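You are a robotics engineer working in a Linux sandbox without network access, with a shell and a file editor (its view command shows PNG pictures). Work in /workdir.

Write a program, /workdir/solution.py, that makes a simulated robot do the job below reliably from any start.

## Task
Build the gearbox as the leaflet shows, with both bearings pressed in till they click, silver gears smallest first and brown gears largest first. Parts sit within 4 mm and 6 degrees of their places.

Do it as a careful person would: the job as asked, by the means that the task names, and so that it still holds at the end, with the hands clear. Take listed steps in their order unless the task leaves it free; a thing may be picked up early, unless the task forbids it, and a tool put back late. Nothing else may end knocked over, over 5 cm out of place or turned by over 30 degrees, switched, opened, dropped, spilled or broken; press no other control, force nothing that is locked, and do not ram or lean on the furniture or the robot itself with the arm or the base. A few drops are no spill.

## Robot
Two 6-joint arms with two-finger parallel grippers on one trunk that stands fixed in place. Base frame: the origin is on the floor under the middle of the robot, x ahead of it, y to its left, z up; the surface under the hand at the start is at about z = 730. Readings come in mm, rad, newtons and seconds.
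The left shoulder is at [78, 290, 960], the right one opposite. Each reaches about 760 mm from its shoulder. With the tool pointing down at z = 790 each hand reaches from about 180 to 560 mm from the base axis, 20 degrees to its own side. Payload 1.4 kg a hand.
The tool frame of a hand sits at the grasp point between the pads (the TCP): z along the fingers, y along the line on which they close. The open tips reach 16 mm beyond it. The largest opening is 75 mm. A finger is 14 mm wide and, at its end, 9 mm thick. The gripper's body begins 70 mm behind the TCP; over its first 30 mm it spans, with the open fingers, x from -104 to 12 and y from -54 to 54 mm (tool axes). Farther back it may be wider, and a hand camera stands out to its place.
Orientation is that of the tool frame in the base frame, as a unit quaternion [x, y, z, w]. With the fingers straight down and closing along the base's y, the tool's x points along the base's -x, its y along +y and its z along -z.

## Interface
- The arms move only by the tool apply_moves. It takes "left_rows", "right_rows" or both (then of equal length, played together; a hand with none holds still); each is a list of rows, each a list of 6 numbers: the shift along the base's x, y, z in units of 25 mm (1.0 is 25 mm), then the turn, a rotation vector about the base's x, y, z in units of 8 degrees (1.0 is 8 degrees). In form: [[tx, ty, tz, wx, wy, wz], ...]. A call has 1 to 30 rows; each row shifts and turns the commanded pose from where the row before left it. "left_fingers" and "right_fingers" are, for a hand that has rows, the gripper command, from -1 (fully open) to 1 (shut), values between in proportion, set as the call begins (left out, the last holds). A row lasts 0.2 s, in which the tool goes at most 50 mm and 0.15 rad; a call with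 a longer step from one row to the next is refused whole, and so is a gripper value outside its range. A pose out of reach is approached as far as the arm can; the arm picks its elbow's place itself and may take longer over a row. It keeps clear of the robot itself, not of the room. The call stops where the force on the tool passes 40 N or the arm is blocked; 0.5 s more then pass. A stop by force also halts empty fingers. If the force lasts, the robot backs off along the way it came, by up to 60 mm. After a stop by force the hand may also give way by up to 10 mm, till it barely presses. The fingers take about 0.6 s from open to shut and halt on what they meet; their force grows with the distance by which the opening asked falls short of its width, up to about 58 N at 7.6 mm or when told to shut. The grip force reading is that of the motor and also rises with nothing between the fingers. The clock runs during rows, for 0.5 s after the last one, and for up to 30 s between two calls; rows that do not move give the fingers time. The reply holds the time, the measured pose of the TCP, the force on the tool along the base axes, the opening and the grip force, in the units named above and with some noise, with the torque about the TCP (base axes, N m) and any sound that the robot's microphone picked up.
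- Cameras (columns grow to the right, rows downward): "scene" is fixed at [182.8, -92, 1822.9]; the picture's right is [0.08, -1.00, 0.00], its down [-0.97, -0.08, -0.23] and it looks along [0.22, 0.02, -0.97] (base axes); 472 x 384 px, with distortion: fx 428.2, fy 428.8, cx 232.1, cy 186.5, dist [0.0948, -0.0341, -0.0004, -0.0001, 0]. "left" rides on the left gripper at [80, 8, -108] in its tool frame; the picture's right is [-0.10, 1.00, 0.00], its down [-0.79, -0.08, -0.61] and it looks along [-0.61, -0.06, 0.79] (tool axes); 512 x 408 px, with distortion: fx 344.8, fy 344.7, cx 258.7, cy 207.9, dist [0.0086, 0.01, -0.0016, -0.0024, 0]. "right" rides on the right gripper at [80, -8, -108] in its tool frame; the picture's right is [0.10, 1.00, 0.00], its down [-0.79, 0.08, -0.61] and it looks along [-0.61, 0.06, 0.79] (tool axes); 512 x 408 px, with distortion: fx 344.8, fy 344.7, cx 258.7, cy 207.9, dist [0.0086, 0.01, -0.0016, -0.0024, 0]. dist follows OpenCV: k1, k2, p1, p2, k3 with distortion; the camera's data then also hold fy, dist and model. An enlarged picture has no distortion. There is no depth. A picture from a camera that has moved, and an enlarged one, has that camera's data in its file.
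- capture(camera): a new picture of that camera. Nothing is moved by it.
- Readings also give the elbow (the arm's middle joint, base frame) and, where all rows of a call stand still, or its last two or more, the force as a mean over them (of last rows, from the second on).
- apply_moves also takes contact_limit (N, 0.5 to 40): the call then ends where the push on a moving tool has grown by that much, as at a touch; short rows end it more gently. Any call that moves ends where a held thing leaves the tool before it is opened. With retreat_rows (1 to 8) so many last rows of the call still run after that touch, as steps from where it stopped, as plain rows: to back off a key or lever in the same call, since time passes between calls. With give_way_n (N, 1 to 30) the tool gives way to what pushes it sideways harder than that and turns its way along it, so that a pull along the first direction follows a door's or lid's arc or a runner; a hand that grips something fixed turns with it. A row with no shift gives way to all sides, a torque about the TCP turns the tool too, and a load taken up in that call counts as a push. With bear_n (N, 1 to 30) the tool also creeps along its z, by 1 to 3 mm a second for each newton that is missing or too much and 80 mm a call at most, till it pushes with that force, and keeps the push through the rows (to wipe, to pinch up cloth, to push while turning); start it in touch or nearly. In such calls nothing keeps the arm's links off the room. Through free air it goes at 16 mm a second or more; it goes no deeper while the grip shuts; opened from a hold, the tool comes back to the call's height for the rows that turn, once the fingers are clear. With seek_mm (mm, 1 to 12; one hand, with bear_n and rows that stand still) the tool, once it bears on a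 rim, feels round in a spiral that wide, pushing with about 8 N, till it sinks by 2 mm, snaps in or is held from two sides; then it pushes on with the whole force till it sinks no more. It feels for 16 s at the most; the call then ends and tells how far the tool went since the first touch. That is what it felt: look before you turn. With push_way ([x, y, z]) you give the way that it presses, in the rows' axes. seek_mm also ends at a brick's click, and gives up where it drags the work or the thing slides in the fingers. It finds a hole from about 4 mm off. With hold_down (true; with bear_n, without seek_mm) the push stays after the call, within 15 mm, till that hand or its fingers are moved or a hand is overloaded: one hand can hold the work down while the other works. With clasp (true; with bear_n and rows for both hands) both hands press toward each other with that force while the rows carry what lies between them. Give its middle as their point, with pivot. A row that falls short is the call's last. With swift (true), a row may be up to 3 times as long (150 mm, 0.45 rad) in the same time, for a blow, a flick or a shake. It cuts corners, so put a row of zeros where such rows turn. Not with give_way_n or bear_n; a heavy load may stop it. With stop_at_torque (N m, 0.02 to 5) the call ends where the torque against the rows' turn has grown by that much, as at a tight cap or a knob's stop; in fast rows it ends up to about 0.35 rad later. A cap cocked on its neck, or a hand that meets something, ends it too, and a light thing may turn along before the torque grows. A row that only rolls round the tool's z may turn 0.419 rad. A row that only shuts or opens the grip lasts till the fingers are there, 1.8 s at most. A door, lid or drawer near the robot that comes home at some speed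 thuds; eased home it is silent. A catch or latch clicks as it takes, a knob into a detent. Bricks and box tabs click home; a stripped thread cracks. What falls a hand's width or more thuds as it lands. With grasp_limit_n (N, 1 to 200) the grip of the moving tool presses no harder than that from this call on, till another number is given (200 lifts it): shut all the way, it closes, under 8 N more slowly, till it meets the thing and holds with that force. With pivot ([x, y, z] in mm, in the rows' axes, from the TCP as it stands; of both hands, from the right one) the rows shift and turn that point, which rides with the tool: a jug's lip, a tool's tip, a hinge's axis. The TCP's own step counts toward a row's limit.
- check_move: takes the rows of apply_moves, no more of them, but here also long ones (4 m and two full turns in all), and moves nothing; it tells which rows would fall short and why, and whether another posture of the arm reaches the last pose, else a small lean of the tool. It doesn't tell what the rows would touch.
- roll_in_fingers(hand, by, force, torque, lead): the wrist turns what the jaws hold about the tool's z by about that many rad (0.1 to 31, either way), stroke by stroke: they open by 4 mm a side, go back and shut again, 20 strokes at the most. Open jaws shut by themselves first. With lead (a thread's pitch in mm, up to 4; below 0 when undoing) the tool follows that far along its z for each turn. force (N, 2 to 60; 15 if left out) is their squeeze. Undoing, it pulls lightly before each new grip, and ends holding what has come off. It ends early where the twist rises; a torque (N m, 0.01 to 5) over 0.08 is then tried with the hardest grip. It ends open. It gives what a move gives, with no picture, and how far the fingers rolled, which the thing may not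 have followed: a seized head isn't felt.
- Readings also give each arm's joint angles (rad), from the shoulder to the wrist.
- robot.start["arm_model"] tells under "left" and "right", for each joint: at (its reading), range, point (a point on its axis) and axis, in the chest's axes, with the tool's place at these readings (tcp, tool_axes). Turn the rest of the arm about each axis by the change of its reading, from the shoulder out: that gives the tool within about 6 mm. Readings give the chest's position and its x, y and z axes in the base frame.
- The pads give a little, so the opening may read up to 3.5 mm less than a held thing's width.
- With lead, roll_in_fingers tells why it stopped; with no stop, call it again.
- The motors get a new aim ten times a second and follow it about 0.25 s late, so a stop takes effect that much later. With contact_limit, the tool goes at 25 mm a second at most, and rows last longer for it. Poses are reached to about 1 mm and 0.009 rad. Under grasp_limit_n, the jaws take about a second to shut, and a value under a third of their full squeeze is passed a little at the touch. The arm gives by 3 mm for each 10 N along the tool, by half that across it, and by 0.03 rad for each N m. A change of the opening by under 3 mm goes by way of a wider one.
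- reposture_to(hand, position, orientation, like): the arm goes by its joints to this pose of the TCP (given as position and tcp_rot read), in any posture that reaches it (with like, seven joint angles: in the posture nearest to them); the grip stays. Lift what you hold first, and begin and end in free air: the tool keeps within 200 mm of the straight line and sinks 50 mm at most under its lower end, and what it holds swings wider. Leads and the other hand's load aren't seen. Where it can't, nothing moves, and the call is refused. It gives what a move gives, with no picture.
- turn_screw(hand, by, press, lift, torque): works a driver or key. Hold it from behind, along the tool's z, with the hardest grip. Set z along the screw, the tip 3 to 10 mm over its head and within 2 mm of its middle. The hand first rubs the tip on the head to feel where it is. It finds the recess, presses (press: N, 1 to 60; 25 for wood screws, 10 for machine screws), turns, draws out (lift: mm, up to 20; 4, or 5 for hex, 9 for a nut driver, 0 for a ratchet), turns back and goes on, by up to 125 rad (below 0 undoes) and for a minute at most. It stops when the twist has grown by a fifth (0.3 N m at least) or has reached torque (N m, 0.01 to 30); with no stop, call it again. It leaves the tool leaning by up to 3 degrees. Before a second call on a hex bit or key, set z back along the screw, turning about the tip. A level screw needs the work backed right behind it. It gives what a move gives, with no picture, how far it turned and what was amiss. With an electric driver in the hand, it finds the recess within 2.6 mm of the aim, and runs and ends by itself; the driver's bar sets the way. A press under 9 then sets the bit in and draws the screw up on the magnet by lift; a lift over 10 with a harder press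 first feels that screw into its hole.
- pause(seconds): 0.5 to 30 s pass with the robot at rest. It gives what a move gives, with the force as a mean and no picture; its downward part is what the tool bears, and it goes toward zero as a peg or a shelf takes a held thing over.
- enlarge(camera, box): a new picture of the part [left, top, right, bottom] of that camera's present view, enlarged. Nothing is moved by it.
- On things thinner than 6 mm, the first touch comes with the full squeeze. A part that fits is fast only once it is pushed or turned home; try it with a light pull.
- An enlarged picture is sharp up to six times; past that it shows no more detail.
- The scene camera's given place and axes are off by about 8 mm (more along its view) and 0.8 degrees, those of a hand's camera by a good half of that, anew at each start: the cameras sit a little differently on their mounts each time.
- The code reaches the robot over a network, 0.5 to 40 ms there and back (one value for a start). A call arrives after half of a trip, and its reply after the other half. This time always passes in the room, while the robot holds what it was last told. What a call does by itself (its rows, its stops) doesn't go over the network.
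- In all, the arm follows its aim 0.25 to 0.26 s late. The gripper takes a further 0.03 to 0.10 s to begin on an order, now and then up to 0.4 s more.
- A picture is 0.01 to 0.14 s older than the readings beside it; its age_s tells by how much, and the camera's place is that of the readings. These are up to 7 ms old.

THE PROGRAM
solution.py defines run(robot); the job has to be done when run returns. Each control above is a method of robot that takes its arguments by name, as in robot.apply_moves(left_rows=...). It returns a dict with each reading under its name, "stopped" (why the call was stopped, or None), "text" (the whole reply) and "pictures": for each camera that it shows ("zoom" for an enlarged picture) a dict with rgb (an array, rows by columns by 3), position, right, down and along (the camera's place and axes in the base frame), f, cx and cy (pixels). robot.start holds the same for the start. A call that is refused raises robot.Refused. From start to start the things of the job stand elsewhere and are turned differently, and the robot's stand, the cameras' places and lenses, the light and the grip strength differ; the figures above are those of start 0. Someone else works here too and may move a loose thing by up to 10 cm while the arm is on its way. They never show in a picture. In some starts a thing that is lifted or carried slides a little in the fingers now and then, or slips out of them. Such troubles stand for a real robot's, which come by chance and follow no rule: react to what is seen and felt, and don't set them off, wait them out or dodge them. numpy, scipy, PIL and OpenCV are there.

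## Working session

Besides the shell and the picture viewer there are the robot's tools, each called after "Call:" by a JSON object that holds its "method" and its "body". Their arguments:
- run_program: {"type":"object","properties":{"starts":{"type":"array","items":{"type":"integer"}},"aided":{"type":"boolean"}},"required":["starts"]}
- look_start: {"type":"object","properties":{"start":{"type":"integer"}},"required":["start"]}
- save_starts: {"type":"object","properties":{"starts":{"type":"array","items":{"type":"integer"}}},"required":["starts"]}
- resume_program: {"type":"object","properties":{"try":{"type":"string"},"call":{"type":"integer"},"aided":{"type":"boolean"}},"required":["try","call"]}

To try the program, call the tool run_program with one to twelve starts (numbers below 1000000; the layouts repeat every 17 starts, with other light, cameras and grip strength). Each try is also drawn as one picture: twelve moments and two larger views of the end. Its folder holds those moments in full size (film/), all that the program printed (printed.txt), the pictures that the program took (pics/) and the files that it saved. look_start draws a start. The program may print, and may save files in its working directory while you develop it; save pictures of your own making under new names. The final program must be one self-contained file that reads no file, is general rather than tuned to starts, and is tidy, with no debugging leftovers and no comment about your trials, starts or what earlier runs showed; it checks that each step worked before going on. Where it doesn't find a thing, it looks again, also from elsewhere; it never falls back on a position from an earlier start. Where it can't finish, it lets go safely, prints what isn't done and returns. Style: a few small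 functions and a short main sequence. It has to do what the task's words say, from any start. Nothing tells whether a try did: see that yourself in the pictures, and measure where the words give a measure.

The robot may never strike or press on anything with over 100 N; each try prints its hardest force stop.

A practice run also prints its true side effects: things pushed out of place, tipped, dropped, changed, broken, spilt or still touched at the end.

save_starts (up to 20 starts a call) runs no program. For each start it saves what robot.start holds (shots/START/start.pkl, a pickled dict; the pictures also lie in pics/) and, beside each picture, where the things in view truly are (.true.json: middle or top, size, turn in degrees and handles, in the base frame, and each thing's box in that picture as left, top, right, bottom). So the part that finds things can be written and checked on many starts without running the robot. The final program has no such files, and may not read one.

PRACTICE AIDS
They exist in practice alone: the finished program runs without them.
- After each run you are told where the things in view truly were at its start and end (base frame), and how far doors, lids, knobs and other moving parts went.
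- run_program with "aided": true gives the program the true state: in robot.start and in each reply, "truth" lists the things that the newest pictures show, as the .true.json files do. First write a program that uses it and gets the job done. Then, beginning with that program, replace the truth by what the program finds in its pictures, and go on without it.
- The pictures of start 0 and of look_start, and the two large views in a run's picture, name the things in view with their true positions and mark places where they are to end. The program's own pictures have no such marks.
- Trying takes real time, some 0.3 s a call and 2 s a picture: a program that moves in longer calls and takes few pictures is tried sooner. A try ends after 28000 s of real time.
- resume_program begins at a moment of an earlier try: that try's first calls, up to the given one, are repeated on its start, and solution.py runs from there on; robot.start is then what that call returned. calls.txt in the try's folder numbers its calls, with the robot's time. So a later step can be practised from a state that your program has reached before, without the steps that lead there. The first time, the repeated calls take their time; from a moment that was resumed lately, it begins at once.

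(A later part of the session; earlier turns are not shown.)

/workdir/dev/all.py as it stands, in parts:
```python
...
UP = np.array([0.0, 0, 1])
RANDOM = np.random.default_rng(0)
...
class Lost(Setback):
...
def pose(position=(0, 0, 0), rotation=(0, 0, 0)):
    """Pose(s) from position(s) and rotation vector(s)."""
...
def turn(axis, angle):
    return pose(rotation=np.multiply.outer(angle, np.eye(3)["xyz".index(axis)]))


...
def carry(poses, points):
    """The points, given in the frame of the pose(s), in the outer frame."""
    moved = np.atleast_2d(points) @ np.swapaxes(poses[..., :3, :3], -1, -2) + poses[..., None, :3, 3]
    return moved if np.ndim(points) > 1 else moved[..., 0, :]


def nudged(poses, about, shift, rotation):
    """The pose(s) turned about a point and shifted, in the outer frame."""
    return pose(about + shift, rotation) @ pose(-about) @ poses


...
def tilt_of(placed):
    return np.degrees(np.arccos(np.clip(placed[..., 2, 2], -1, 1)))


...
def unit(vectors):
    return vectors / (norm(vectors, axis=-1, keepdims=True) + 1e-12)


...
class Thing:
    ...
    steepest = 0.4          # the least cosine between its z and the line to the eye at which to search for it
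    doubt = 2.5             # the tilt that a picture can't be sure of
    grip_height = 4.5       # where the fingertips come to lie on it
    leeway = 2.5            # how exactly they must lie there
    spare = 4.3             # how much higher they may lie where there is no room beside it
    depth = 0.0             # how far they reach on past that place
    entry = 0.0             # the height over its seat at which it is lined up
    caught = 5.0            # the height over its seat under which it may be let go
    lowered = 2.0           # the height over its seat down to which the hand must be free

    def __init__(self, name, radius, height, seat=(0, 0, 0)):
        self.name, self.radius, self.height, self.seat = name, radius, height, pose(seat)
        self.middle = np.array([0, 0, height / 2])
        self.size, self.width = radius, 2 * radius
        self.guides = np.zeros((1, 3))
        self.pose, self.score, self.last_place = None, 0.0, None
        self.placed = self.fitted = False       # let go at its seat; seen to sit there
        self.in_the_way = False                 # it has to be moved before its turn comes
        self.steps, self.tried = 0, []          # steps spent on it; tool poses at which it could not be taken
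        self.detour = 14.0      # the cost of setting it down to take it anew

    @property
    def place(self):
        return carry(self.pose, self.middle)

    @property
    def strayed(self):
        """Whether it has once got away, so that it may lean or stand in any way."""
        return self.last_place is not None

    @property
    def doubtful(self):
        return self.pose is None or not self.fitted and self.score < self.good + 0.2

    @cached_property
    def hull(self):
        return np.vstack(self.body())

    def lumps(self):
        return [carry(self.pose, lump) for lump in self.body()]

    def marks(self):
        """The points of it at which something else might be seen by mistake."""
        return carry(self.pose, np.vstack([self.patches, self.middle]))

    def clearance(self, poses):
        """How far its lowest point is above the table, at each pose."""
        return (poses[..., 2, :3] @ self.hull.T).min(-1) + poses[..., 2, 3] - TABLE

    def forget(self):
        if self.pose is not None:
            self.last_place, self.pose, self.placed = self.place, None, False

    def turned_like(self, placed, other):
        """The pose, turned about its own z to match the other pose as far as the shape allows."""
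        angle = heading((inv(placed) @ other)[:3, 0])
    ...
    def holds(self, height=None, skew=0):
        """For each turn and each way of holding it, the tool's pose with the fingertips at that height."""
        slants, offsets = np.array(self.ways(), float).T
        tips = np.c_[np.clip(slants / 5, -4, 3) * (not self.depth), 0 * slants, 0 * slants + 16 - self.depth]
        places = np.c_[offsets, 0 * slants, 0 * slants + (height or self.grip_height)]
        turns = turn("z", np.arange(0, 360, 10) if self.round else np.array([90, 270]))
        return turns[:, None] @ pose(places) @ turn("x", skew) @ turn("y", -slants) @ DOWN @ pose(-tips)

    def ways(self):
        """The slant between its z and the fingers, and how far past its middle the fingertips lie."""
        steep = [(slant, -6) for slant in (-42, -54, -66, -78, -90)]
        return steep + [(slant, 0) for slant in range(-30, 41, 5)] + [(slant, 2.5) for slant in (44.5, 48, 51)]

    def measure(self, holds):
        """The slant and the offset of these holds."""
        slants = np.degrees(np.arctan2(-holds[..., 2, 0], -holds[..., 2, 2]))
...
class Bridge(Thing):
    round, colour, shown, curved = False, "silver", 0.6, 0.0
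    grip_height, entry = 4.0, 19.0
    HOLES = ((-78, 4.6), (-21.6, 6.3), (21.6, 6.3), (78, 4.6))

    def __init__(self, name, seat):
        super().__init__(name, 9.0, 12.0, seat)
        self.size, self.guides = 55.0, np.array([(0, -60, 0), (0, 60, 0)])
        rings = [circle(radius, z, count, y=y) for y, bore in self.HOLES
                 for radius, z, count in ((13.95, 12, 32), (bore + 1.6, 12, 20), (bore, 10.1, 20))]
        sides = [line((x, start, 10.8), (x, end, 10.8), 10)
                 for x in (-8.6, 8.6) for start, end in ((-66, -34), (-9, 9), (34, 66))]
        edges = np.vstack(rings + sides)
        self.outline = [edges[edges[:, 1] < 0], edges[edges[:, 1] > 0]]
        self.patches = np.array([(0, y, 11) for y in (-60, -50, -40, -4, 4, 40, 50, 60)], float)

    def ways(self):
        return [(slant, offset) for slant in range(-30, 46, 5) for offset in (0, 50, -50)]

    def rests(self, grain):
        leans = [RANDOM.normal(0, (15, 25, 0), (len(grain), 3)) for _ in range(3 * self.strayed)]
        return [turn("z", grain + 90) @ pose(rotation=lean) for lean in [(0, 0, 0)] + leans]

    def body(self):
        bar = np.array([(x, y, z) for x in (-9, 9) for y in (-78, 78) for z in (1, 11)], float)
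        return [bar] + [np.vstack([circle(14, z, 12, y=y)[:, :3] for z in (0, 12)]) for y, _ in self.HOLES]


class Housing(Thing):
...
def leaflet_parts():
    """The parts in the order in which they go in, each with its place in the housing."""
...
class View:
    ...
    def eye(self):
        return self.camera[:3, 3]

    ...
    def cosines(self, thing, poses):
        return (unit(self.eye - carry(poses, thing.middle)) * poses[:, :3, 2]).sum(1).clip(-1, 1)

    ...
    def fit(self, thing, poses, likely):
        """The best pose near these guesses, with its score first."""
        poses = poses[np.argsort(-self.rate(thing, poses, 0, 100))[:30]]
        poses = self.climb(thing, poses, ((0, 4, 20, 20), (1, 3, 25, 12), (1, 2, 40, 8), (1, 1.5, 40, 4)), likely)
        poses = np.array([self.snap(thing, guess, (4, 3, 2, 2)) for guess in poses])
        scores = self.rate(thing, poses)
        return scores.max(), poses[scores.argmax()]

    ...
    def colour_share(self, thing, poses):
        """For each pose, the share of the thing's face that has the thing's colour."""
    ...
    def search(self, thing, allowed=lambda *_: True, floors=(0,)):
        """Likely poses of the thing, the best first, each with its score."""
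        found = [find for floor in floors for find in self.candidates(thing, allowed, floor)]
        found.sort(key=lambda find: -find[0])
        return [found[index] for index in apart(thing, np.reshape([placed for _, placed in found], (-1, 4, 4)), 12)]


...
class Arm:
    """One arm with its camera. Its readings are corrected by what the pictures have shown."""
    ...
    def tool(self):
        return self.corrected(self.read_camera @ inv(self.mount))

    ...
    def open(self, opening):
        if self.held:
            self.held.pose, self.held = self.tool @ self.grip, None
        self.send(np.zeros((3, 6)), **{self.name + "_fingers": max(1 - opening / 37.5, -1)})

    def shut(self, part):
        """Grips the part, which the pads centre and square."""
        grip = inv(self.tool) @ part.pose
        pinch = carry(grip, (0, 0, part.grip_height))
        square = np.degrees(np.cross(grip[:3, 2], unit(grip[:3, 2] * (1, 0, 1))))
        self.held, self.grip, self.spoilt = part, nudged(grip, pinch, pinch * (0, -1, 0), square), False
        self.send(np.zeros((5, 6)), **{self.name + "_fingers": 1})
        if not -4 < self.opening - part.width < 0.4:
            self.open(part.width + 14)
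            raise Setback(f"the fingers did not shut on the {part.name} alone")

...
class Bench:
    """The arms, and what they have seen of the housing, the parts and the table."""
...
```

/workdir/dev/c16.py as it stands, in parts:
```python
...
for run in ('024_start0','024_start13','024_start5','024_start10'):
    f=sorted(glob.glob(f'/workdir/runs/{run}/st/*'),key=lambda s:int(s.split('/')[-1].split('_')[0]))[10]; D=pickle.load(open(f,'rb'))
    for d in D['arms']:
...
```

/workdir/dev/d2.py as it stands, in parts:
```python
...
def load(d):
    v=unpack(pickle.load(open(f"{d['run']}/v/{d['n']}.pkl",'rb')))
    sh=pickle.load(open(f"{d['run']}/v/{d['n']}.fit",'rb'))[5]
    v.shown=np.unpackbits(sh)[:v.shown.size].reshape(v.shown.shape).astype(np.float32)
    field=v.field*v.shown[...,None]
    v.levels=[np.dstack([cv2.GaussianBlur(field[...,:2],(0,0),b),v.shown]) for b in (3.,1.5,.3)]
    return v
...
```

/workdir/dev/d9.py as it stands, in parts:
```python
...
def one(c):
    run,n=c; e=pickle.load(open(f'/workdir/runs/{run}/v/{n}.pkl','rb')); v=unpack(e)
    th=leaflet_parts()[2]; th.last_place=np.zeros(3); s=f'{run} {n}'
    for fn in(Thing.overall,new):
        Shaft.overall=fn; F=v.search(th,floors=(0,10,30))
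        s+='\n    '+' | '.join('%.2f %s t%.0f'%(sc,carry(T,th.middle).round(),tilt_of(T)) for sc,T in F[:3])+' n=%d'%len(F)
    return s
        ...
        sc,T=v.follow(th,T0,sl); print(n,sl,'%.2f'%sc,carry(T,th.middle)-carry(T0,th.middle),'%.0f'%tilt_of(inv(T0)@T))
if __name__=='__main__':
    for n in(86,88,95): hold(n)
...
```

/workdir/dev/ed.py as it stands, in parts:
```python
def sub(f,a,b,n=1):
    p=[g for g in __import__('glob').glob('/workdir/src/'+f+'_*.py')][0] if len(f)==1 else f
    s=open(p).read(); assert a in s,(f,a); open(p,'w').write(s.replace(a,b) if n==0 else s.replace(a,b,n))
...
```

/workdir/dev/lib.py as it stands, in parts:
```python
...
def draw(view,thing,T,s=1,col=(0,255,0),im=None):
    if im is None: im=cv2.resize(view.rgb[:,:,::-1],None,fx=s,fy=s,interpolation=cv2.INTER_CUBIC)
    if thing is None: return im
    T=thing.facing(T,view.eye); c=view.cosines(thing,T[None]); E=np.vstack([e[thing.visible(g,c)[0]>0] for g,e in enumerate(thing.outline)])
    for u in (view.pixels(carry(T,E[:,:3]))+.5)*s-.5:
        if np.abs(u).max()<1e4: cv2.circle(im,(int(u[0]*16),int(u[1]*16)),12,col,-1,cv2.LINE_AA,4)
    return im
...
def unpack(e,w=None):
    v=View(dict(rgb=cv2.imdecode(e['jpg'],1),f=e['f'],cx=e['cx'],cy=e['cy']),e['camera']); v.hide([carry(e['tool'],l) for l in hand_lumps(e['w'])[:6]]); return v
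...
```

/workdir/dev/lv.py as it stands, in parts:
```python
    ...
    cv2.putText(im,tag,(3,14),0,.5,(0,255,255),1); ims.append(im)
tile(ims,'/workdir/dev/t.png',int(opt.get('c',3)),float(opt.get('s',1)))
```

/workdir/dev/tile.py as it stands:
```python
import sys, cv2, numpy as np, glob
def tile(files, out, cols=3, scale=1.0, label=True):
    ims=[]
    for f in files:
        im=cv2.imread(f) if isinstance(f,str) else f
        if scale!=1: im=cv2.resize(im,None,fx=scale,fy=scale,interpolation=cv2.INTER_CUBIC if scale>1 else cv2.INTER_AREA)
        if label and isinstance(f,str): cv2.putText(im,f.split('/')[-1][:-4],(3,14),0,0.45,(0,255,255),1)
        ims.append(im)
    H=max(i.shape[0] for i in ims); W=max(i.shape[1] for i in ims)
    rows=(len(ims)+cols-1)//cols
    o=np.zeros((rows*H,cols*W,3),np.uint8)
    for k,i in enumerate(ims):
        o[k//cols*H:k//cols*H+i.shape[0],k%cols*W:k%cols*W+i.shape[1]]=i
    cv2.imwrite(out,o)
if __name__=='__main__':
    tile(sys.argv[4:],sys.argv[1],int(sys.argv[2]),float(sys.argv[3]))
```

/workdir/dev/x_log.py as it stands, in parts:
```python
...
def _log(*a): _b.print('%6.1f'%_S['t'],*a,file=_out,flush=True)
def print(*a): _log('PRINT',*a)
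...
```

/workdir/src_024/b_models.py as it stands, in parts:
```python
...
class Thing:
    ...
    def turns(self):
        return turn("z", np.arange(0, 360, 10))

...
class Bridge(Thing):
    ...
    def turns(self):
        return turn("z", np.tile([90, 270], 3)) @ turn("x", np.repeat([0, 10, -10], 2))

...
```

```bash
cd /workdir/dev; ls; for f in x_*.py; do [ $f != x_log.py ] && { echo "--- $f"; cat $f | cut -c1-240; }; done; cat mk.py ed.py
```

```text
G.pkl
K.pkl
P.pkl
P2.pkl
R260.pkl
V.pkl
__pycache__
a.png
a.txt
all.py
b.png
b.txt
ba.py
base.py
best9.pkl
c1.py
c10.py
c11.py
c12.py
c13.py
c14.py
c15.py
c16.py
c17.py
c18.py
c19.py
c2.py
c20.py
c21.py
c22.py
c23.py
c24.py
c25.py
c26.py
c27.py
c28.py
c3.py
c30.py
c31.py
c32.py
c33.py
c34.py
c35.py
c36.py
c37.py
c38.py
c39.py
c4.py
c40.py
c41.py
c42.py
c43.py
c5.py
c6.py
c6o.py
c7.py
c8.py
c9.py
d1.py
d10.py
d2.py
d3.py
d4.py
d5.py
d6.py
d7.py
d8.pkl
d8.py
d9.py
e1.py
e2.py
e3.py
e4.py
e5.py
ed.py
edge.py
g1.py
g2.py
g3.py
g4.py
g5.py
geo.py
hmodel.py
hmodel2.py
holds.pkl
kin.py
lg.sh
lib.py
lib31.py
lv.py
m0.png
m1.png
m2.png
mk.py
mont.py
ov.sh
q.py
sh.sh
shaftfeats.pkl
shaftfits.pkl
shafts.pkl
t.png
t1.png
t1.py
t2.png
t2.py
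t3.py
t4.py
t5.py
t6.py
t7.py
t8.py
tile.py
tl.sh
truths.py
unused.py
v1.py
v2.py
v3.py
v3r.py
v3v.py
v4.py
v5.py
v6.py
x_cam.py
x_far.py
x_finger.py
x_log.py
x_osc.py
x_probe.py
x_stair.py
x_steer.py
x_stop.py
x_survey.py
--- x_cam.py
_run0=run
def run(robot):
    bench=Bench(robot); arm=bench.arms[0]
    for a in bench.arms: bench.find_housing(a)
    bench.survey(bench.parts,least=12)
    relief=Relief(bench,None); pts=hand_points(20)
    for pitch in (48,56,63,70):
        best=[]
        for a in bench.arms:
            c=np.array([a.from_polar(np.array([h,r,0,-pitch,0,0])) for h in range(-60,60,3) for r in range(400,640,15)])
            c=raised(c,TABLE+3-carry(c,pts)[...,2].min(-1))
            P=carry(c,pts); low=np.clip((TABLE+60-P[...,2])/20,0,1)
            cost=relief.cost(P)+strain_cost(a,c,40)+100*(map_values(cv2.dilate(bench.clutter,np.ones((15,15))),P)*low).max(-1)
            best.append((cost.min(),a,c[cost.argmin()]))
        cost,arm,goal=min(best,key=lambda b:b[0])
        come_over(bench,arm,goal,30); arm.open(20); arm.nudge(raised(goal,30)); arm.nudge(raised(goal,20),exact=True)
        for k in range(22):
            s=arm.send([(0,0,-1.5,0,0,0)]*2,contact_limit=7); T=arm.tool
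            _b.print(pitch,arm.name[0],'cost %.0f'%cost,'tip %.1f'%(carry(T,(7,0,16))[2]-TABLE),'cam %.1f'%(carry(T,(80,0,-108))[2]-TABLE),'model %.1f'%(carry(T,pts)[:,2].min()-TABLE),'pitch %.1f'%tilt_of(T@DOWN),'F',np.array(arm.reply[arm.
            if arm.reply[arm.name+'_force'][2]>16: break
        arm.look(None,510); rise_clear(arm)
    arm.park()
--- x_far.py
def _only(bench):
    p=[p for p in bench.parts if p.name==FAR][0]
    if p.steps>4 or getattr(bench,'done',0): raise GiveUp('dev stop')
    if bench.busy.held: bench.done=1
    return p
FAR='small brown gear'; Bench.next_part=_only; shut_in=lambda b,p:False
_wrap(Arm,'touch_down',after=lambda r,arm,*a:(_log('pitch',tilt_of(arm.tool@DOWN)),arm.look(None,510)))
_wrap(_G,'rise_clear',before=lambda arm:arm.look(None,510))
--- x_finger.py
def _run(robot):
    bench=Bench(robot); arm=bench.arms[0]; _log('CWD',_os.getcwd())
    bench.find_housing(arm)
    first=bench.housing.pose[1,3]>-30
    post=carry(bench.housing.pose,(0,78,86.5)); R=turn('z',-40)@DOWN
    def at(x,y,z):
        T=R.copy(); T[:3,3]=post-R[:3,:3]@(x,y,z); return T
    arm.travel(at(0,0,50)); arm.open(40)
    for dy in ((3,-6,18,-12) if first else (10,26,34)):
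        for x in (20,12,0,-14,-22,-30,-38,-46,-54,-62,-70,-80):
            if dy<0 and x in (20,12,-70,-80) or dy>20 and x in (20,-80): continue
            g=at(x,20+dy,26); arm.move(g,0.5); arm.nudge(g,exact=True)
            if x in (20,-14,-46): bench.sight_housing(arm,6); arm.nudge(g,exact=True)
            arm.nudge(raised(arm.tool,-66),limit=9); st=arm.reply['stopped']
            if st: arm.bear_down(3)
            _log('PROBE',dy,x,carry(inv(arm.tool),post)-(0,20,0),bool(st),np.array(arm.reply['left_force']))
            arm.move(raised(arm.tool,g[2,3]-arm.tool[2,3]),0.5)
    withdraw(bench)
--- x_osc.py
def run(robot):
    bench=Bench(robot); arm=bench.arms[0]; bench.arms[1].park()
    J=lambda:np.round(np.degrees(arm.reply['left_joint angles'])).astype(int).tolist()
    def show(tag,T): _b.print(tag,'t%.1f'%arm.reply['time'],np.round((arm.tool-T)[:3,3]).astype(int).tolist(),np.round(rotation_of(arm.tool@inv(T))).astype(int).tolist(),J(),'s%.2f'%arm.strain(arm.tool))
    for far,pace in ((0,1),(0,.5),(-25,1)):
        A=arm.from_polar(np.array([-7.57,505+far,-98.85,-10,0,0])); B=arm.from_polar(np.array([-8.1,521+far,-101.8,-.4,0,-99]))
        for T,n in ((A,'A'),(B,'B')):
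            try: arm.move(T,pace)
            except Setback: _b.print('stop',arm.reply['stopped'])
            show('%s far %d pace %.1f s%.2f'%(n,far,pace,arm.strain(T)),T)
            for k in range(4 if n=='B' else 2): arm.rest(.5 if n=='B' else 1.5); show('   ',T)
    arm.move(A); arm.park()
--- x_probe.py
import pickle
def run(robot):
    out=[]; arm=Arm(robot,'left'); T0=arm.read_tool(); R=np.random.default_rng(1)
    while len(out)<900:
        T=pose((R.uniform(205,360),R.uniform(-200,380),R.uniform(745,880)))@turn('z',R.uniform(-180,180))@turn('y',-R.uniform(-35,70))@turn('x',R.normal(0,5))@DOWN
        P=carry(T,np.array([(-108,58,-66),(-108,-58,-66),(16,58,-66),(16,-58,-66),(80,0,-108),(-44,0,-167)]))
        if arm.strain(T)>.95 or P[:,0].min()>235 or P[:,2].min()<740: continue
        r=robot.check_move(left_rows=[np.r_[(T-T0)[:3,3]/25,rotation_of(T@inv(T0))/8].tolist()])
        out.append((T,r['text']))
    pickle.dump(out,open('probe.pkl','wb'))
--- x_stair.py
import pickle,time
cv2.setNumThreads(1); np.set_printoptions(precision=2,suppress=True,linewidth=200)
def run(robot):
    arm,other=Arm(robot,'left'),Arm(robot,'right'); H=Housing(); other.park(); out=open('out.txt','w')
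    for k in range(2):
        arm.travel(arm.view_pose(np.array([400,0,TABLE]) if H.pose is None else H.place,420 if H.pose is None else 320,0))
        if not arm.gauged: arm.gauge_fingers()
        r=arm.look(None,510 if H.pose is None else 400).search(H)[0]
        H.pose=pose(np.r_[(r[1] if k==0 else H.pose)[:2,3],TABLE],(0,0,heading(r[1][:3,0])))
        arm.settle_error(H.pose@inv(r[1])@arm.tool)
    goal=H.pose@pose((0,0,150))@turn('z',-70)@DOWN
    arm.travel(goal)
    def see():
        v=arm.look(carry(H.pose,H.outline[0][:,:3])); s,p=v.fit(H,v.scatter(H,np.repeat(H.pose[None],500,0),15))
        arm.settle_error(H.pose@inv(p)@arm.tool); return arm.tool[:3,3],(arm.read_camera@inv(arm.read_mount))[:3,3],rotation_of(arm.tool@inv(goal)),s
    see(); arm.travel(H.pose@pose((0,0,100))@turn('z',-70)@DOWN)
    t0,r0,_,_=see(); cmd=np.zeros(3); rng=np.random.default_rng(1)
    def go(steps):
        nonlocal cmd
        steps=np.array(steps,float); arm.send(np.c_[steps,0*steps]); cmd=cmd+steps.sum(0)
    def rep(tag):
        t,r,a,s=see(); print(tag,'cmd',cmd,'true-cmd',t-t0-cmd,'read-cmd',r-r0-cmd,'rot',a,'%.2f'%s,file=out,flush=True)
    for k in range(6): go([np.r_[rng.uniform(-2,2,2),0]]); rep('direct')
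    for k in range(6):
        d=np.r_[rng.uniform(-2,2,2),0]; go([d+(0,0,10),(0,0,0),(0,0,-5),(0,0,-5)]); rep('updown')
    for k in range(6):
        d=np.r_[rng.uniform(-2,2,2),0]; go([d+(4,4,10),(0,0,0),(-4,-4,-4),(0,0,-6)]); rep('diag')
    go([(0,0,-3)]*5); rep('down15'); go([(0,0,15)]); rep('up15')
    for k in range(6):
        d=np.r_[rng.uniform(-2,2,2),0]; n=np.arange(1,13); P=d+np.c_[np.cos(n*np.pi/2),np.sin(n*np.pi/2),np.cos(n*np.pi/2+2)]*(7*(1-n/12))[:,None]
        go(np.diff(np.vstack([[0,0,0],P]),axis=0)); rep('dither')
    go([(0,0,-3)]*5); rep('down15'); arm.rest(3); rep('rest'); arm.rest(3); rep('rest')
--- x_steer.py
def run(robot):
    b=Bench(robot); out=open('exp.txt','w'); P=lambda *a:_b.print(*a,file=out,flush=True); rng=np.random.default_rng(1)
    arm=b.arms[0]; b.find_housing(arm); arm.open(30)
    def meas():
        b.sight_housing(arm,4) or b.sight_housing(arm,15); return arm.tool[:3,3]
    for pitch,z in((0,800),(30,835)):
        hp=b.housing.pose[:3,3]; hd=heading(hp-arm.base); T=pose((hp[0],hp[1],z))@turn('z',hd)@turn('y',-pitch)@DOWN
        side=carry(turn('z',hd),(0,1,0)); rad=carry(turn('z',hd),(1,0,0))
        for mode in 'ABCDE':
            arm.travel(raised(T,60)); meas(); arm.nudge(T); p0=meas(); cum=np.zeros(3); R=[]; t0=arm.reply['time']
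            for k in range(9):
                d=np.r_[rng.uniform(-2,2,2)-.3*cum[:2],0]; cum=cum+d; row=lambda v:np.r_[v,0,0,0]; Z=np.zeros(6)
                if mode=='A': arm.send([row(d)],contact_limit=14)
                if mode=='B': arm.send([row(d),Z,Z])
                if mode=='C': w=8*UP+4*side; arm.send([row(d+w),Z,Z]+[row(-w/4)]*4+[Z])
                if mode=='D': w=8*UP+4*side; arm.send([row((d+w)/2)]*2+[Z,Z]+[row(-w/2)]*2,contact_limit=14)
                if mode=='E': w=14*UP; arm.send([row((d+w)/3)]*3+[Z]+[row(-w/3)]*3,contact_limit=14)
                e=meas()-p0-cum; R.append([e@rad,e@side,e[2]])
            t=(arm.reply['time']-t0)/9; a=meas(); arm.nudge(raised(arm.tool,-15)); e=meas()-a; R=np.array(R)
            P(pitch,mode,'%.1fs'%t,'step sd',np.diff(R,axis=0).std(0).round(2),'drift',np.round([e@rad,e@side,e[2]],1),'rad',R[:,0],'side',R[:,1],'z',R[:,2])
    arm.travel(raised(T,60))
--- x_stop.py
STOP_AFTER='brown shaft'
--- x_survey.py
import pickle,time
cv2.setNumThreads(1); np.set_printoptions(precision=2,suppress=True,linewidth=200)
def pack(arm,v,tag): return dict(tag=tag,h=arm.name,jpg=cv2.imencode('.png',v.rgb)[1],f=v.f,cx=v.lens[0,2],cy=v.lens[1,2],camera=v.camera,tool=arm.tool,w=arm.opening)
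def run(robot):
    arms=[Arm(robot,'left'),Arm(robot,'right')]; H=Housing(); LOG=[]
    for arm,other in(arms,arms[::-1]):
        other.park()
        for k in range(3):
            arm.travel(arm.view_pose(np.array([400,0,TABLE]) if H.pose is None else H.place,420 if H.pose is None else 320,0))
            if not arm.gauged: arm.gauge_fingers(); print(arm.name,arm.gauged,arm.mount[:3,3])
            v=arm.look(None,510 if H.pose is None else 400); t=time.time(); r=v.search(H); LOG.append(pack(arm,v,'H'))
            print(arm.name,time.time()-t,None if r is None else(r[0],r[1][:3,3],rotation_of(r[1])))
            if r is None: continue
            first=H.pose is None
            H.pose=pose(np.r_[(r[1] if first else H.pose)[:2,3],TABLE],(0,0,heading(r[1][:3,0])))
            arm.settle_error(H.pose@inv(r[1])@arm.tool); print(arm.shift,arm.lean)
            if not first: break
        if H.pose is None: continue
        ys=[y for y in(-270,-90,90,270) if y*arm.side>0]; ys.sort(key=abs)
        for y,xs in zip(ys,((-60,90,240),(240,90,-60))):
            for x in xs:
                arm.travel(arm.view_pose(H.pose[:3,3]+(x,y,0),340))
                for w in(260,320): LOG.append(pack(arm,arm.look(None,w),(x,y,w)))
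    print(arm.reply['time'])
    pickle.dump(dict(log=LOG,H=H.pose),open('log.pkl','wb'))
import glob,sys
src=''.join(open(f).read() for f in sorted(glob.glob('/workdir/src/[a-y]_*.py')))
for f in sys.argv[1:]: src+='\n\n'+open(f).read()
open('/workdir/solution.py','w').write(src.rstrip('\n')+'\n'); compile(src,'s','exec'); print(src.count('\n'),'lines')
def sub(f,a,b,n=1):
    p=[g for g in __import__('glob').glob('/workdir/src/'+f+'_*.py')][0] if len(f)==1 else f
    s=open(p).read(); assert a in s,(f,a); open(p,'w').write(s.replace(a,b) if n==0 else s.replace(a,b,n))
def func(f,name,new):
    """replace a whole function/method"""
    import re
    p=[g for g in __import__('glob').glob('/workdir/src/'+f+'_*.py')][0]; s=open(p).read()
    m=re.search(r'^( *)def '+name+r'\(',s,re.M); ind=m[1]
    e=re.search(r'\n+(?= {0,%d}\S)'%len(ind),s[m.end():]); end=m.end()+e.start() if e else len(s.rstrip('\n'))
    if new.strip(): s=s[:m.start()]+new.strip('\n')+s[end:]
    else: s=s[:m.start()].rstrip('\n')+s[end:]
    open(p,'w').write(s)
```

```bash
cd /workdir/runs; for r in 03[3-9]* 04*; do [ -f $r/log.txt ] && { s=$(grep -c "is not where" $r/log.txt); e=$(grep -E "PRINT (Stopped|The gearbox)" $r/log.txt | cut -c1-110); echo "$r lost=$s $e"; }; done | grep -v "dev stop" | awk '{print}' | tail -80
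```

```text
033_start18 lost=0 1055.2 PRINT The gearbox is built.
033_start20 lost=0  604.1 PRINT Stopped, as the left arm was stopped on its way. Not built in: small silver gear, medium brown ge
033_start25 lost=0  995.6 PRINT The gearbox is built.
033_start28 lost=4 3491.8 PRINT Stopped, as the small brown gear could not be brought to its place. Not built in: small brown gea
033_start32 lost=0 1118.3 PRINT The gearbox is built.
033_start34 lost=1  983.2 PRINT The gearbox is built.
033_start36 lost=14 2624.5 PRINT The gearbox is built.
033_start39 lost=2 1176.3 PRINT The gearbox is built.
033_start44 lost=0  958.5 PRINT The gearbox is built.
033_start47 lost=1 1074.6 PRINT The gearbox is built.
033_start50 lost=0  977.4 PRINT The gearbox is built.
034_start20 lost=0 
038_start53 lost=1 
038_start54 lost=1 
038_start56 lost=0  249.7 PRINT Stopped, as the left arm was stopped on its way. Not built in: small bearing, large bearing, silv
038_start57 lost=1 
038_start58 lost=0  928.3 PRINT The gearbox is built.
038_start59 lost=0  980.0 PRINT The gearbox is built.
038_start60 lost=1 
038_start61 lost=0 1130.2 PRINT The gearbox is built.
038_start62 lost=1 
038_start63 lost=1 
038_start64 lost=0 1028.7 PRINT The gearbox is built.
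038_start65 lost=0  302.2 PRINT Stopped, as the left arm was stopped on its way. Not built in: small bearing, large bearing, silv
039_start53 lost=2 1172.6 PRINT The gearbox is built.
039_start54 lost=1  952.0 PRINT The gearbox is built.
039_start56 lost=0 1225.8 PRINT The gearbox is built.
039_start57 lost=2 1072.4 PRINT The gearbox is built.
039_start60 lost=4 1145.0 PRINT The gearbox is built.
039_start62 lost=1 1725.2 PRINT Stopped, as the brown shaft could not be brought to its place. Not built in: brown shaft, large b
039_start63 lost=1 1693.3 PRINT Stopped, as the silver shaft could not be brought to its place. Not built in: silver shaft, brown
039_start65 lost=0 1568.6 PRINT Stopped, as the silver shaft could not be brought to its place. Not built in: silver shaft, brown
039_start66 lost=0 1176.2 PRINT The gearbox is built.
039_start67 lost=1 1207.6 PRINT The gearbox is built.
039_start69 lost=2 1232.1 PRINT The gearbox is built.
039_start72 lost=2 1231.8 PRINT The gearbox is built.
041_start73 lost=2 1220.8 PRINT The gearbox is built.
041_start78 lost=0 1143.0 PRINT The gearbox is built.
041_start79 lost=1 1498.9 PRINT The gearbox is built.
041_start80 lost=1  931.8 PRINT The gearbox is built.
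041_start82 lost=0 1153.3 PRINT The gearbox is built.
041_start84 lost=0  949.4 PRINT The gearbox is built.
041_start85 lost=0 1004.4 PRINT The gearbox is built.
041_start86 lost=0  932.9 PRINT The gearbox is built.
041_start87 lost=0  939.2 PRINT The gearbox is built.
041_start89 lost=0 1043.4 PRINT The gearbox is built.
041_start93 lost=0 1027.1 PRINT The gearbox is built.
041_start98 lost=1 1150.2 PRINT The gearbox is built.
042_start105 lost=1  964.9 PRINT The gearbox is built.
042_start108 lost=0  973.0 PRINT The gearbox is built.
042_start109 lost=1 1016.0 PRINT The gearbox is built.
042_start110 lost=5 1616.0 PRINT Stopped, as the silver shaft could not be brought to its place. Not built in: silver shaft, brown
042_start111 lost=1 1058.6 PRINT The gearbox is built.
042_start113 lost=0 1431.1 PRINT The gearbox is built.
042_start117 lost=2 1113.1 PRINT The gearbox is built.
042_start122 lost=0  929.0 PRINT The gearbox is built.
042_start125 lost=4 1405.7 PRINT The gearbox is built.
042_start126 lost=1  958.5 PRINT The gearbox is built.
042_start128 lost=5 1521.8 PRINT The gearbox is built.
042_start134 lost=2 1196.5 PRINT The gearbox is built.
043_start103 lost=2 1081.0 PRINT The gearbox is built.
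043_start104 lost=3 1391.3 PRINT The gearbox is built.
043_start106 lost=3 1376.9 PRINT The gearbox is built.
043_start107 lost=0 1299.5 PRINT The gearbox is built.
043_start110 lost=3 1835.1 PRINT Stopped, as the bridge was not found. Not built in: bridge.
043_start112 lost=0 1072.8 PRINT The gearbox is built.
043_start114 lost=1 1161.2 PRINT The gearbox is built.
043_start115 lost=1 1185.2 PRINT The gearbox is built.
043_start116 lost=2 1323.2 PRINT The gearbox is built.
043_start127 lost=0 1079.5 PRINT The gearbox is built.
043_start128 lost=2 1099.4 PRINT The gearbox is built.
043_start144 lost=0 1089.9 PRINT The gearbox is built.
```

```bash
cd /workdir/dev; cat > e6.py <<'EOF'
import sys; sys.path.insert(0,'/workdir/dev')
from ed import *
sub('b','''        self.size, self.width = radius, 2 * radius
''','''        self.size = radius
''')
sub('b','''    lowered = 2.0           # the height over its seat down to which the hand must be free
''','''    lowered = 2.0           # the height over its seat down to which the hand must be free
    roll = np.eye(4)        # the frame in its own in which it is gripped, with z toward the hand
''')
sub('b','''    @property
    def strayed(self):''','''    @property
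    def width(self):
        return 2 * self.radius

    @property
    def strayed(self):''')
sub('b','''        return turns[:, None] @ pose(places) @ turn("x", skew)''','''        turns = self.roll @ turns
        return turns[:, None] @ pose(places) @ turn("x", skew)''')
sub('b','''    round, colour, shown, curved = False, "silver", 0.6, 0.0
''','''    round, colour, shown, curved, shade = False, "silver", 0.6, 0.0, 0.05
''')
sub('b','''    def ways(self):
        return [(slant, offset) for slant in range(-30, 46, 5) for offset in (0, 50, -50)]

    def rests(self, grain):
        leans = [RANDOM.normal(0, (15, 25, 0), (len(grain), 3)) for _ in range(3 * self.strayed)]
        return [turn("z", grain + 90) @ pose(rotation=lean) for lean in [(0, 0, 0)] + leans]
''','''    @property
    def edgewise(self):
        """1 or -1 if it stands on one of its long sides, else 0."""
        return np.sign(self.pose[2, 0]) * (abs(self.pose[2, 0]) > self.pose[2, 2])

    @property
    def roll(self):
        return nudged(np.eye(4), self.middle, 0, (0, 90 * self.edgewise, 0))

    @property
    def width(self):
        return self.height if self.edgewise else super().width

    def ways(self):
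        return [(slant, offset) for slant in range(-30, 46, 5) for offset in (0, 50, -50)]

    def hold_cost(self, holds):
        return np.full(holds.shape[:-2], 80) if self.edgewise else super().hold_cost(holds)

    def lays(self, slant):
        return [nudged(np.eye(4), self.middle, 8 * UP * abs(self.edgewise), (0, -45 * self.edgewise, 0))]

    def rests(self, grain):
        spreads = [(0, 0)] + [(12, 20), (12, 20), (20, 70), (20, 70), (35, 70)] * self.strayed
        leans = [RANDOM.normal(0, spread, (len(grain), 2)).T for spread in spreads]
        return [turn("z", grain + 90) @ turn("x", pitch) @ turn("y", roll) for pitch, roll in leans]
''')
sub('d','''        pinch = carry(grip, (0, 0, part.grip_height))
        square = np.degrees(np.cross(grip[:3, 2], unit(grip[:3, 2] * (1, 0, 1))))
''','''        pinch, axis = carry(grip @ part.roll, (0, 0, part.grip_height)), (grip @ part.roll)[:3, 2]
        square = np.degrees(np.cross(axis, unit(axis * (1, 0, 1))))
''')
EOF
python3 e6.py; cat > d11.py <<'EOF'
from lib import *
from multiprocessing import Pool
def one(c):
    run,n,seed=c; global RANDOM; RANDOM=np.random.default_rng(seed)
    import lib; lib.RANDOM=RANDOM
    e=pickle.load(open(f'/workdir/runs/{run}/v/{n}.pkl','rb')); v=unpack(e)
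    th=leaflet_parts()[10]; th.last_place=np.zeros(3); s=f'{run} {n}'; t=time.time()
    b=Bench.__new__(Bench); b.housing=Housing(); b.housing.pose=pickle.load(open(sorted(glob.glob(f'/workdir/runs/{run}/st/*'))[-1],'rb'))['housing']
    F=v.search(th,b.may_rest,floors=(0,10,30,55,80))
    s+=' %.0fs '%(time.time()-t)+' | '.join('%.2f %s t%.0f'%(sc,carry(T,th.middle).round(),tilt_of(T)) for sc,T in F[:3])+' n=%d'%len(F)
    im=draw(v,th,F[0][1]) if F else draw(v,None,None); cv2.putText(im,str(n),(3,14),0,.5,(0,255,255),1)
    return s,im
if __name__=='__main__':
    with Pool(2) as p: R=p.map(one,[(sys.argv[1],int(n),s) for n in sys.argv[2:] for s in (1,2)])
    for s,_ in R: print(s)
    tile([im for _,im in R],'/workdir/dev/t.png',4,.7)
EOF
python3 d11.py 043_start110 252 253 254 255 256 257
```

```text
043_start110 252 13s  n=0
043_start110 252 13s  n=0
043_start110 253 12s  n=0
043_start110 253 13s  n=0
043_start110 254 13s  n=0
043_start110 254 14s  n=0
043_start110 255 13s  n=0
043_start110 255 15s  n=0
043_start110 256 13s  n=0
043_start110 256 12s  n=0
043_start110 257 13s  n=0
043_start110 257 11s  n=0
```

```bash
cd /workdir/dev; cat > d12.py <<'EOF'
from lib import *
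run='043_start110'; th=leaflet_parts()[10]; th.last_place=np.zeros(3); ims=[]
for n in (253,254,255,252):
    v=unpack(pickle.load(open(f'/workdir/runs/{run}/v/{n}.pkl','rb')))
    N=30000; R=turn('z',RANDOM.uniform(90,130,N))@turn('x',RANDOM.uniform(-30,30,N))@turn('y',RANDOM.uniform(-130,130,N))
    P=pose(RANDOM.normal((392,-104,774),8,(N,3))-carry(R,th.middle))@R
    P=P[v.cosines(th,P)>.1]
    sc,T=v.fit(th,P[:30000],lambda p:1); 
    print(n,'%.2f'%sc,carry(T,th.middle),'cos',v.cosines(th,T[None]),'col',v.colour_share(th,T[None]),'clear',th.clearance(T),'\n',T[:3,:3].T)
    ims.append(draw(v,th,T))
tile(ims,'/workdir/dev/t.png',2,1)
EOF
python3 d12.py
```

```text
253 0.46 [ 394.3  -103.95  770.35] cos [0.45] col [0.59] clear 24.93214418459104 
 [[ 0.02 -0.   -1.  ]
 [-0.94 -0.33 -0.02]
 [-0.33  0.94 -0.01]]
254 0.01 [387.33 -91.04 756.79] cos [0.01] col [0.94] clear 5.700061320376676 
 [[-0.34  0.64 -0.69]
 [-0.92 -0.39  0.09]
 [-0.21  0.66  0.72]]
255 0.38 [418.39 -91.91 763.38] cos [0.11] col [0.92] clear 5.0820718643212786 
 [[ 0.2  -0.    0.98]
 [-0.91 -0.36  0.18]
 [ 0.36 -0.93 -0.07]]
252 0.54 [ 399.26 -103.33  751.93] cos [0.13] col [0.94] clear -5.927937770184826 
 [[-0.19  0.    0.98]
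 [-0.94 -0.3  -0.18]
 [ 0.29 -0.95  0.06]]
```

View /workdir/dev/t.png

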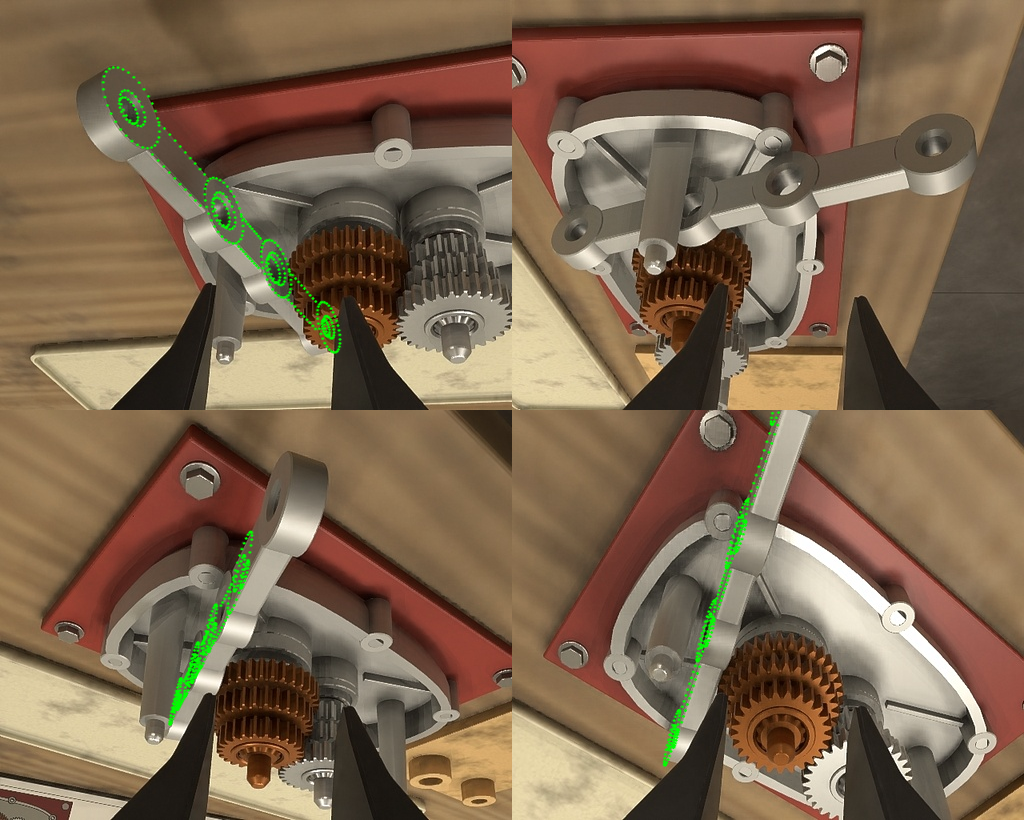

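```bash
cd /workdir/dev; cat > x_drop.py <<'EOF'
# ---- practice only: lets parts fall on the way to the seat
_DR=np.random.default_rng(); _S['drops']={}; DROP_P=.3; DROP_BRIDGE=3
_place0=place
def place(bench,arm,part,like):
    n=_S['drops'].get(part.name,0); _S['drops'][part.name]=n+1
    if (n<DROP_BRIDGE if part.name=='bridge' else n<1 and _DR.random()<DROP_P): _S['drop']=_DR.uniform(10,130)
    _place0(bench,arm,part,like)
_send0=Arm.send
def _dsend(arm,rows,**o):
    d=_S.pop('drop',None)
    if d is None or not arm.held: return _send0(arm,rows,**o)
    rows=np.array(rows,float); rest=norm(np.cumsum(rows[::-1,:2],0)[::-1],axis=1); k=int(np.argmin(abs(rest-d))); part=arm.held
    if k: _send0(arm,rows[:k])
    _log('DROP',part.name,carry(arm.tool@arm.grip,part.middle)-_S['bench'].housing.pose[:3,3])
    part.pose,arm.held=arm.tool@arm.grip,None
    _send0(arm,rows[k:],**{arm.name+'_fingers':max(1-(part.width+14)/37.5,-1)}); part.pose=arm.tool@arm.grip
    arm.open(part.width+14); part.steps=max(part.steps-6,1)*(part.name=='bridge') or part.steps
    raise Lost(part)
Arm.send=_dsend
EOF
python3 mk.py x_log.py x_drop.py; cat ov.sh
```

```text
1824 lines
#!/bin/bash
# ov.sh RUN: troubles and end of each log
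for d in /workdir/runs/$1*; do echo "## $(basename $d)"; grep -E "PRINT|END|Error|== (set_down|survey|draw_in)|MISFIT.*False" $d/log.txt | sed -e 's/  */ /g' -e 's/PRINT //' -e 's/Trying again: //' | cut -c1-150 | head -${2:-14}; done
```

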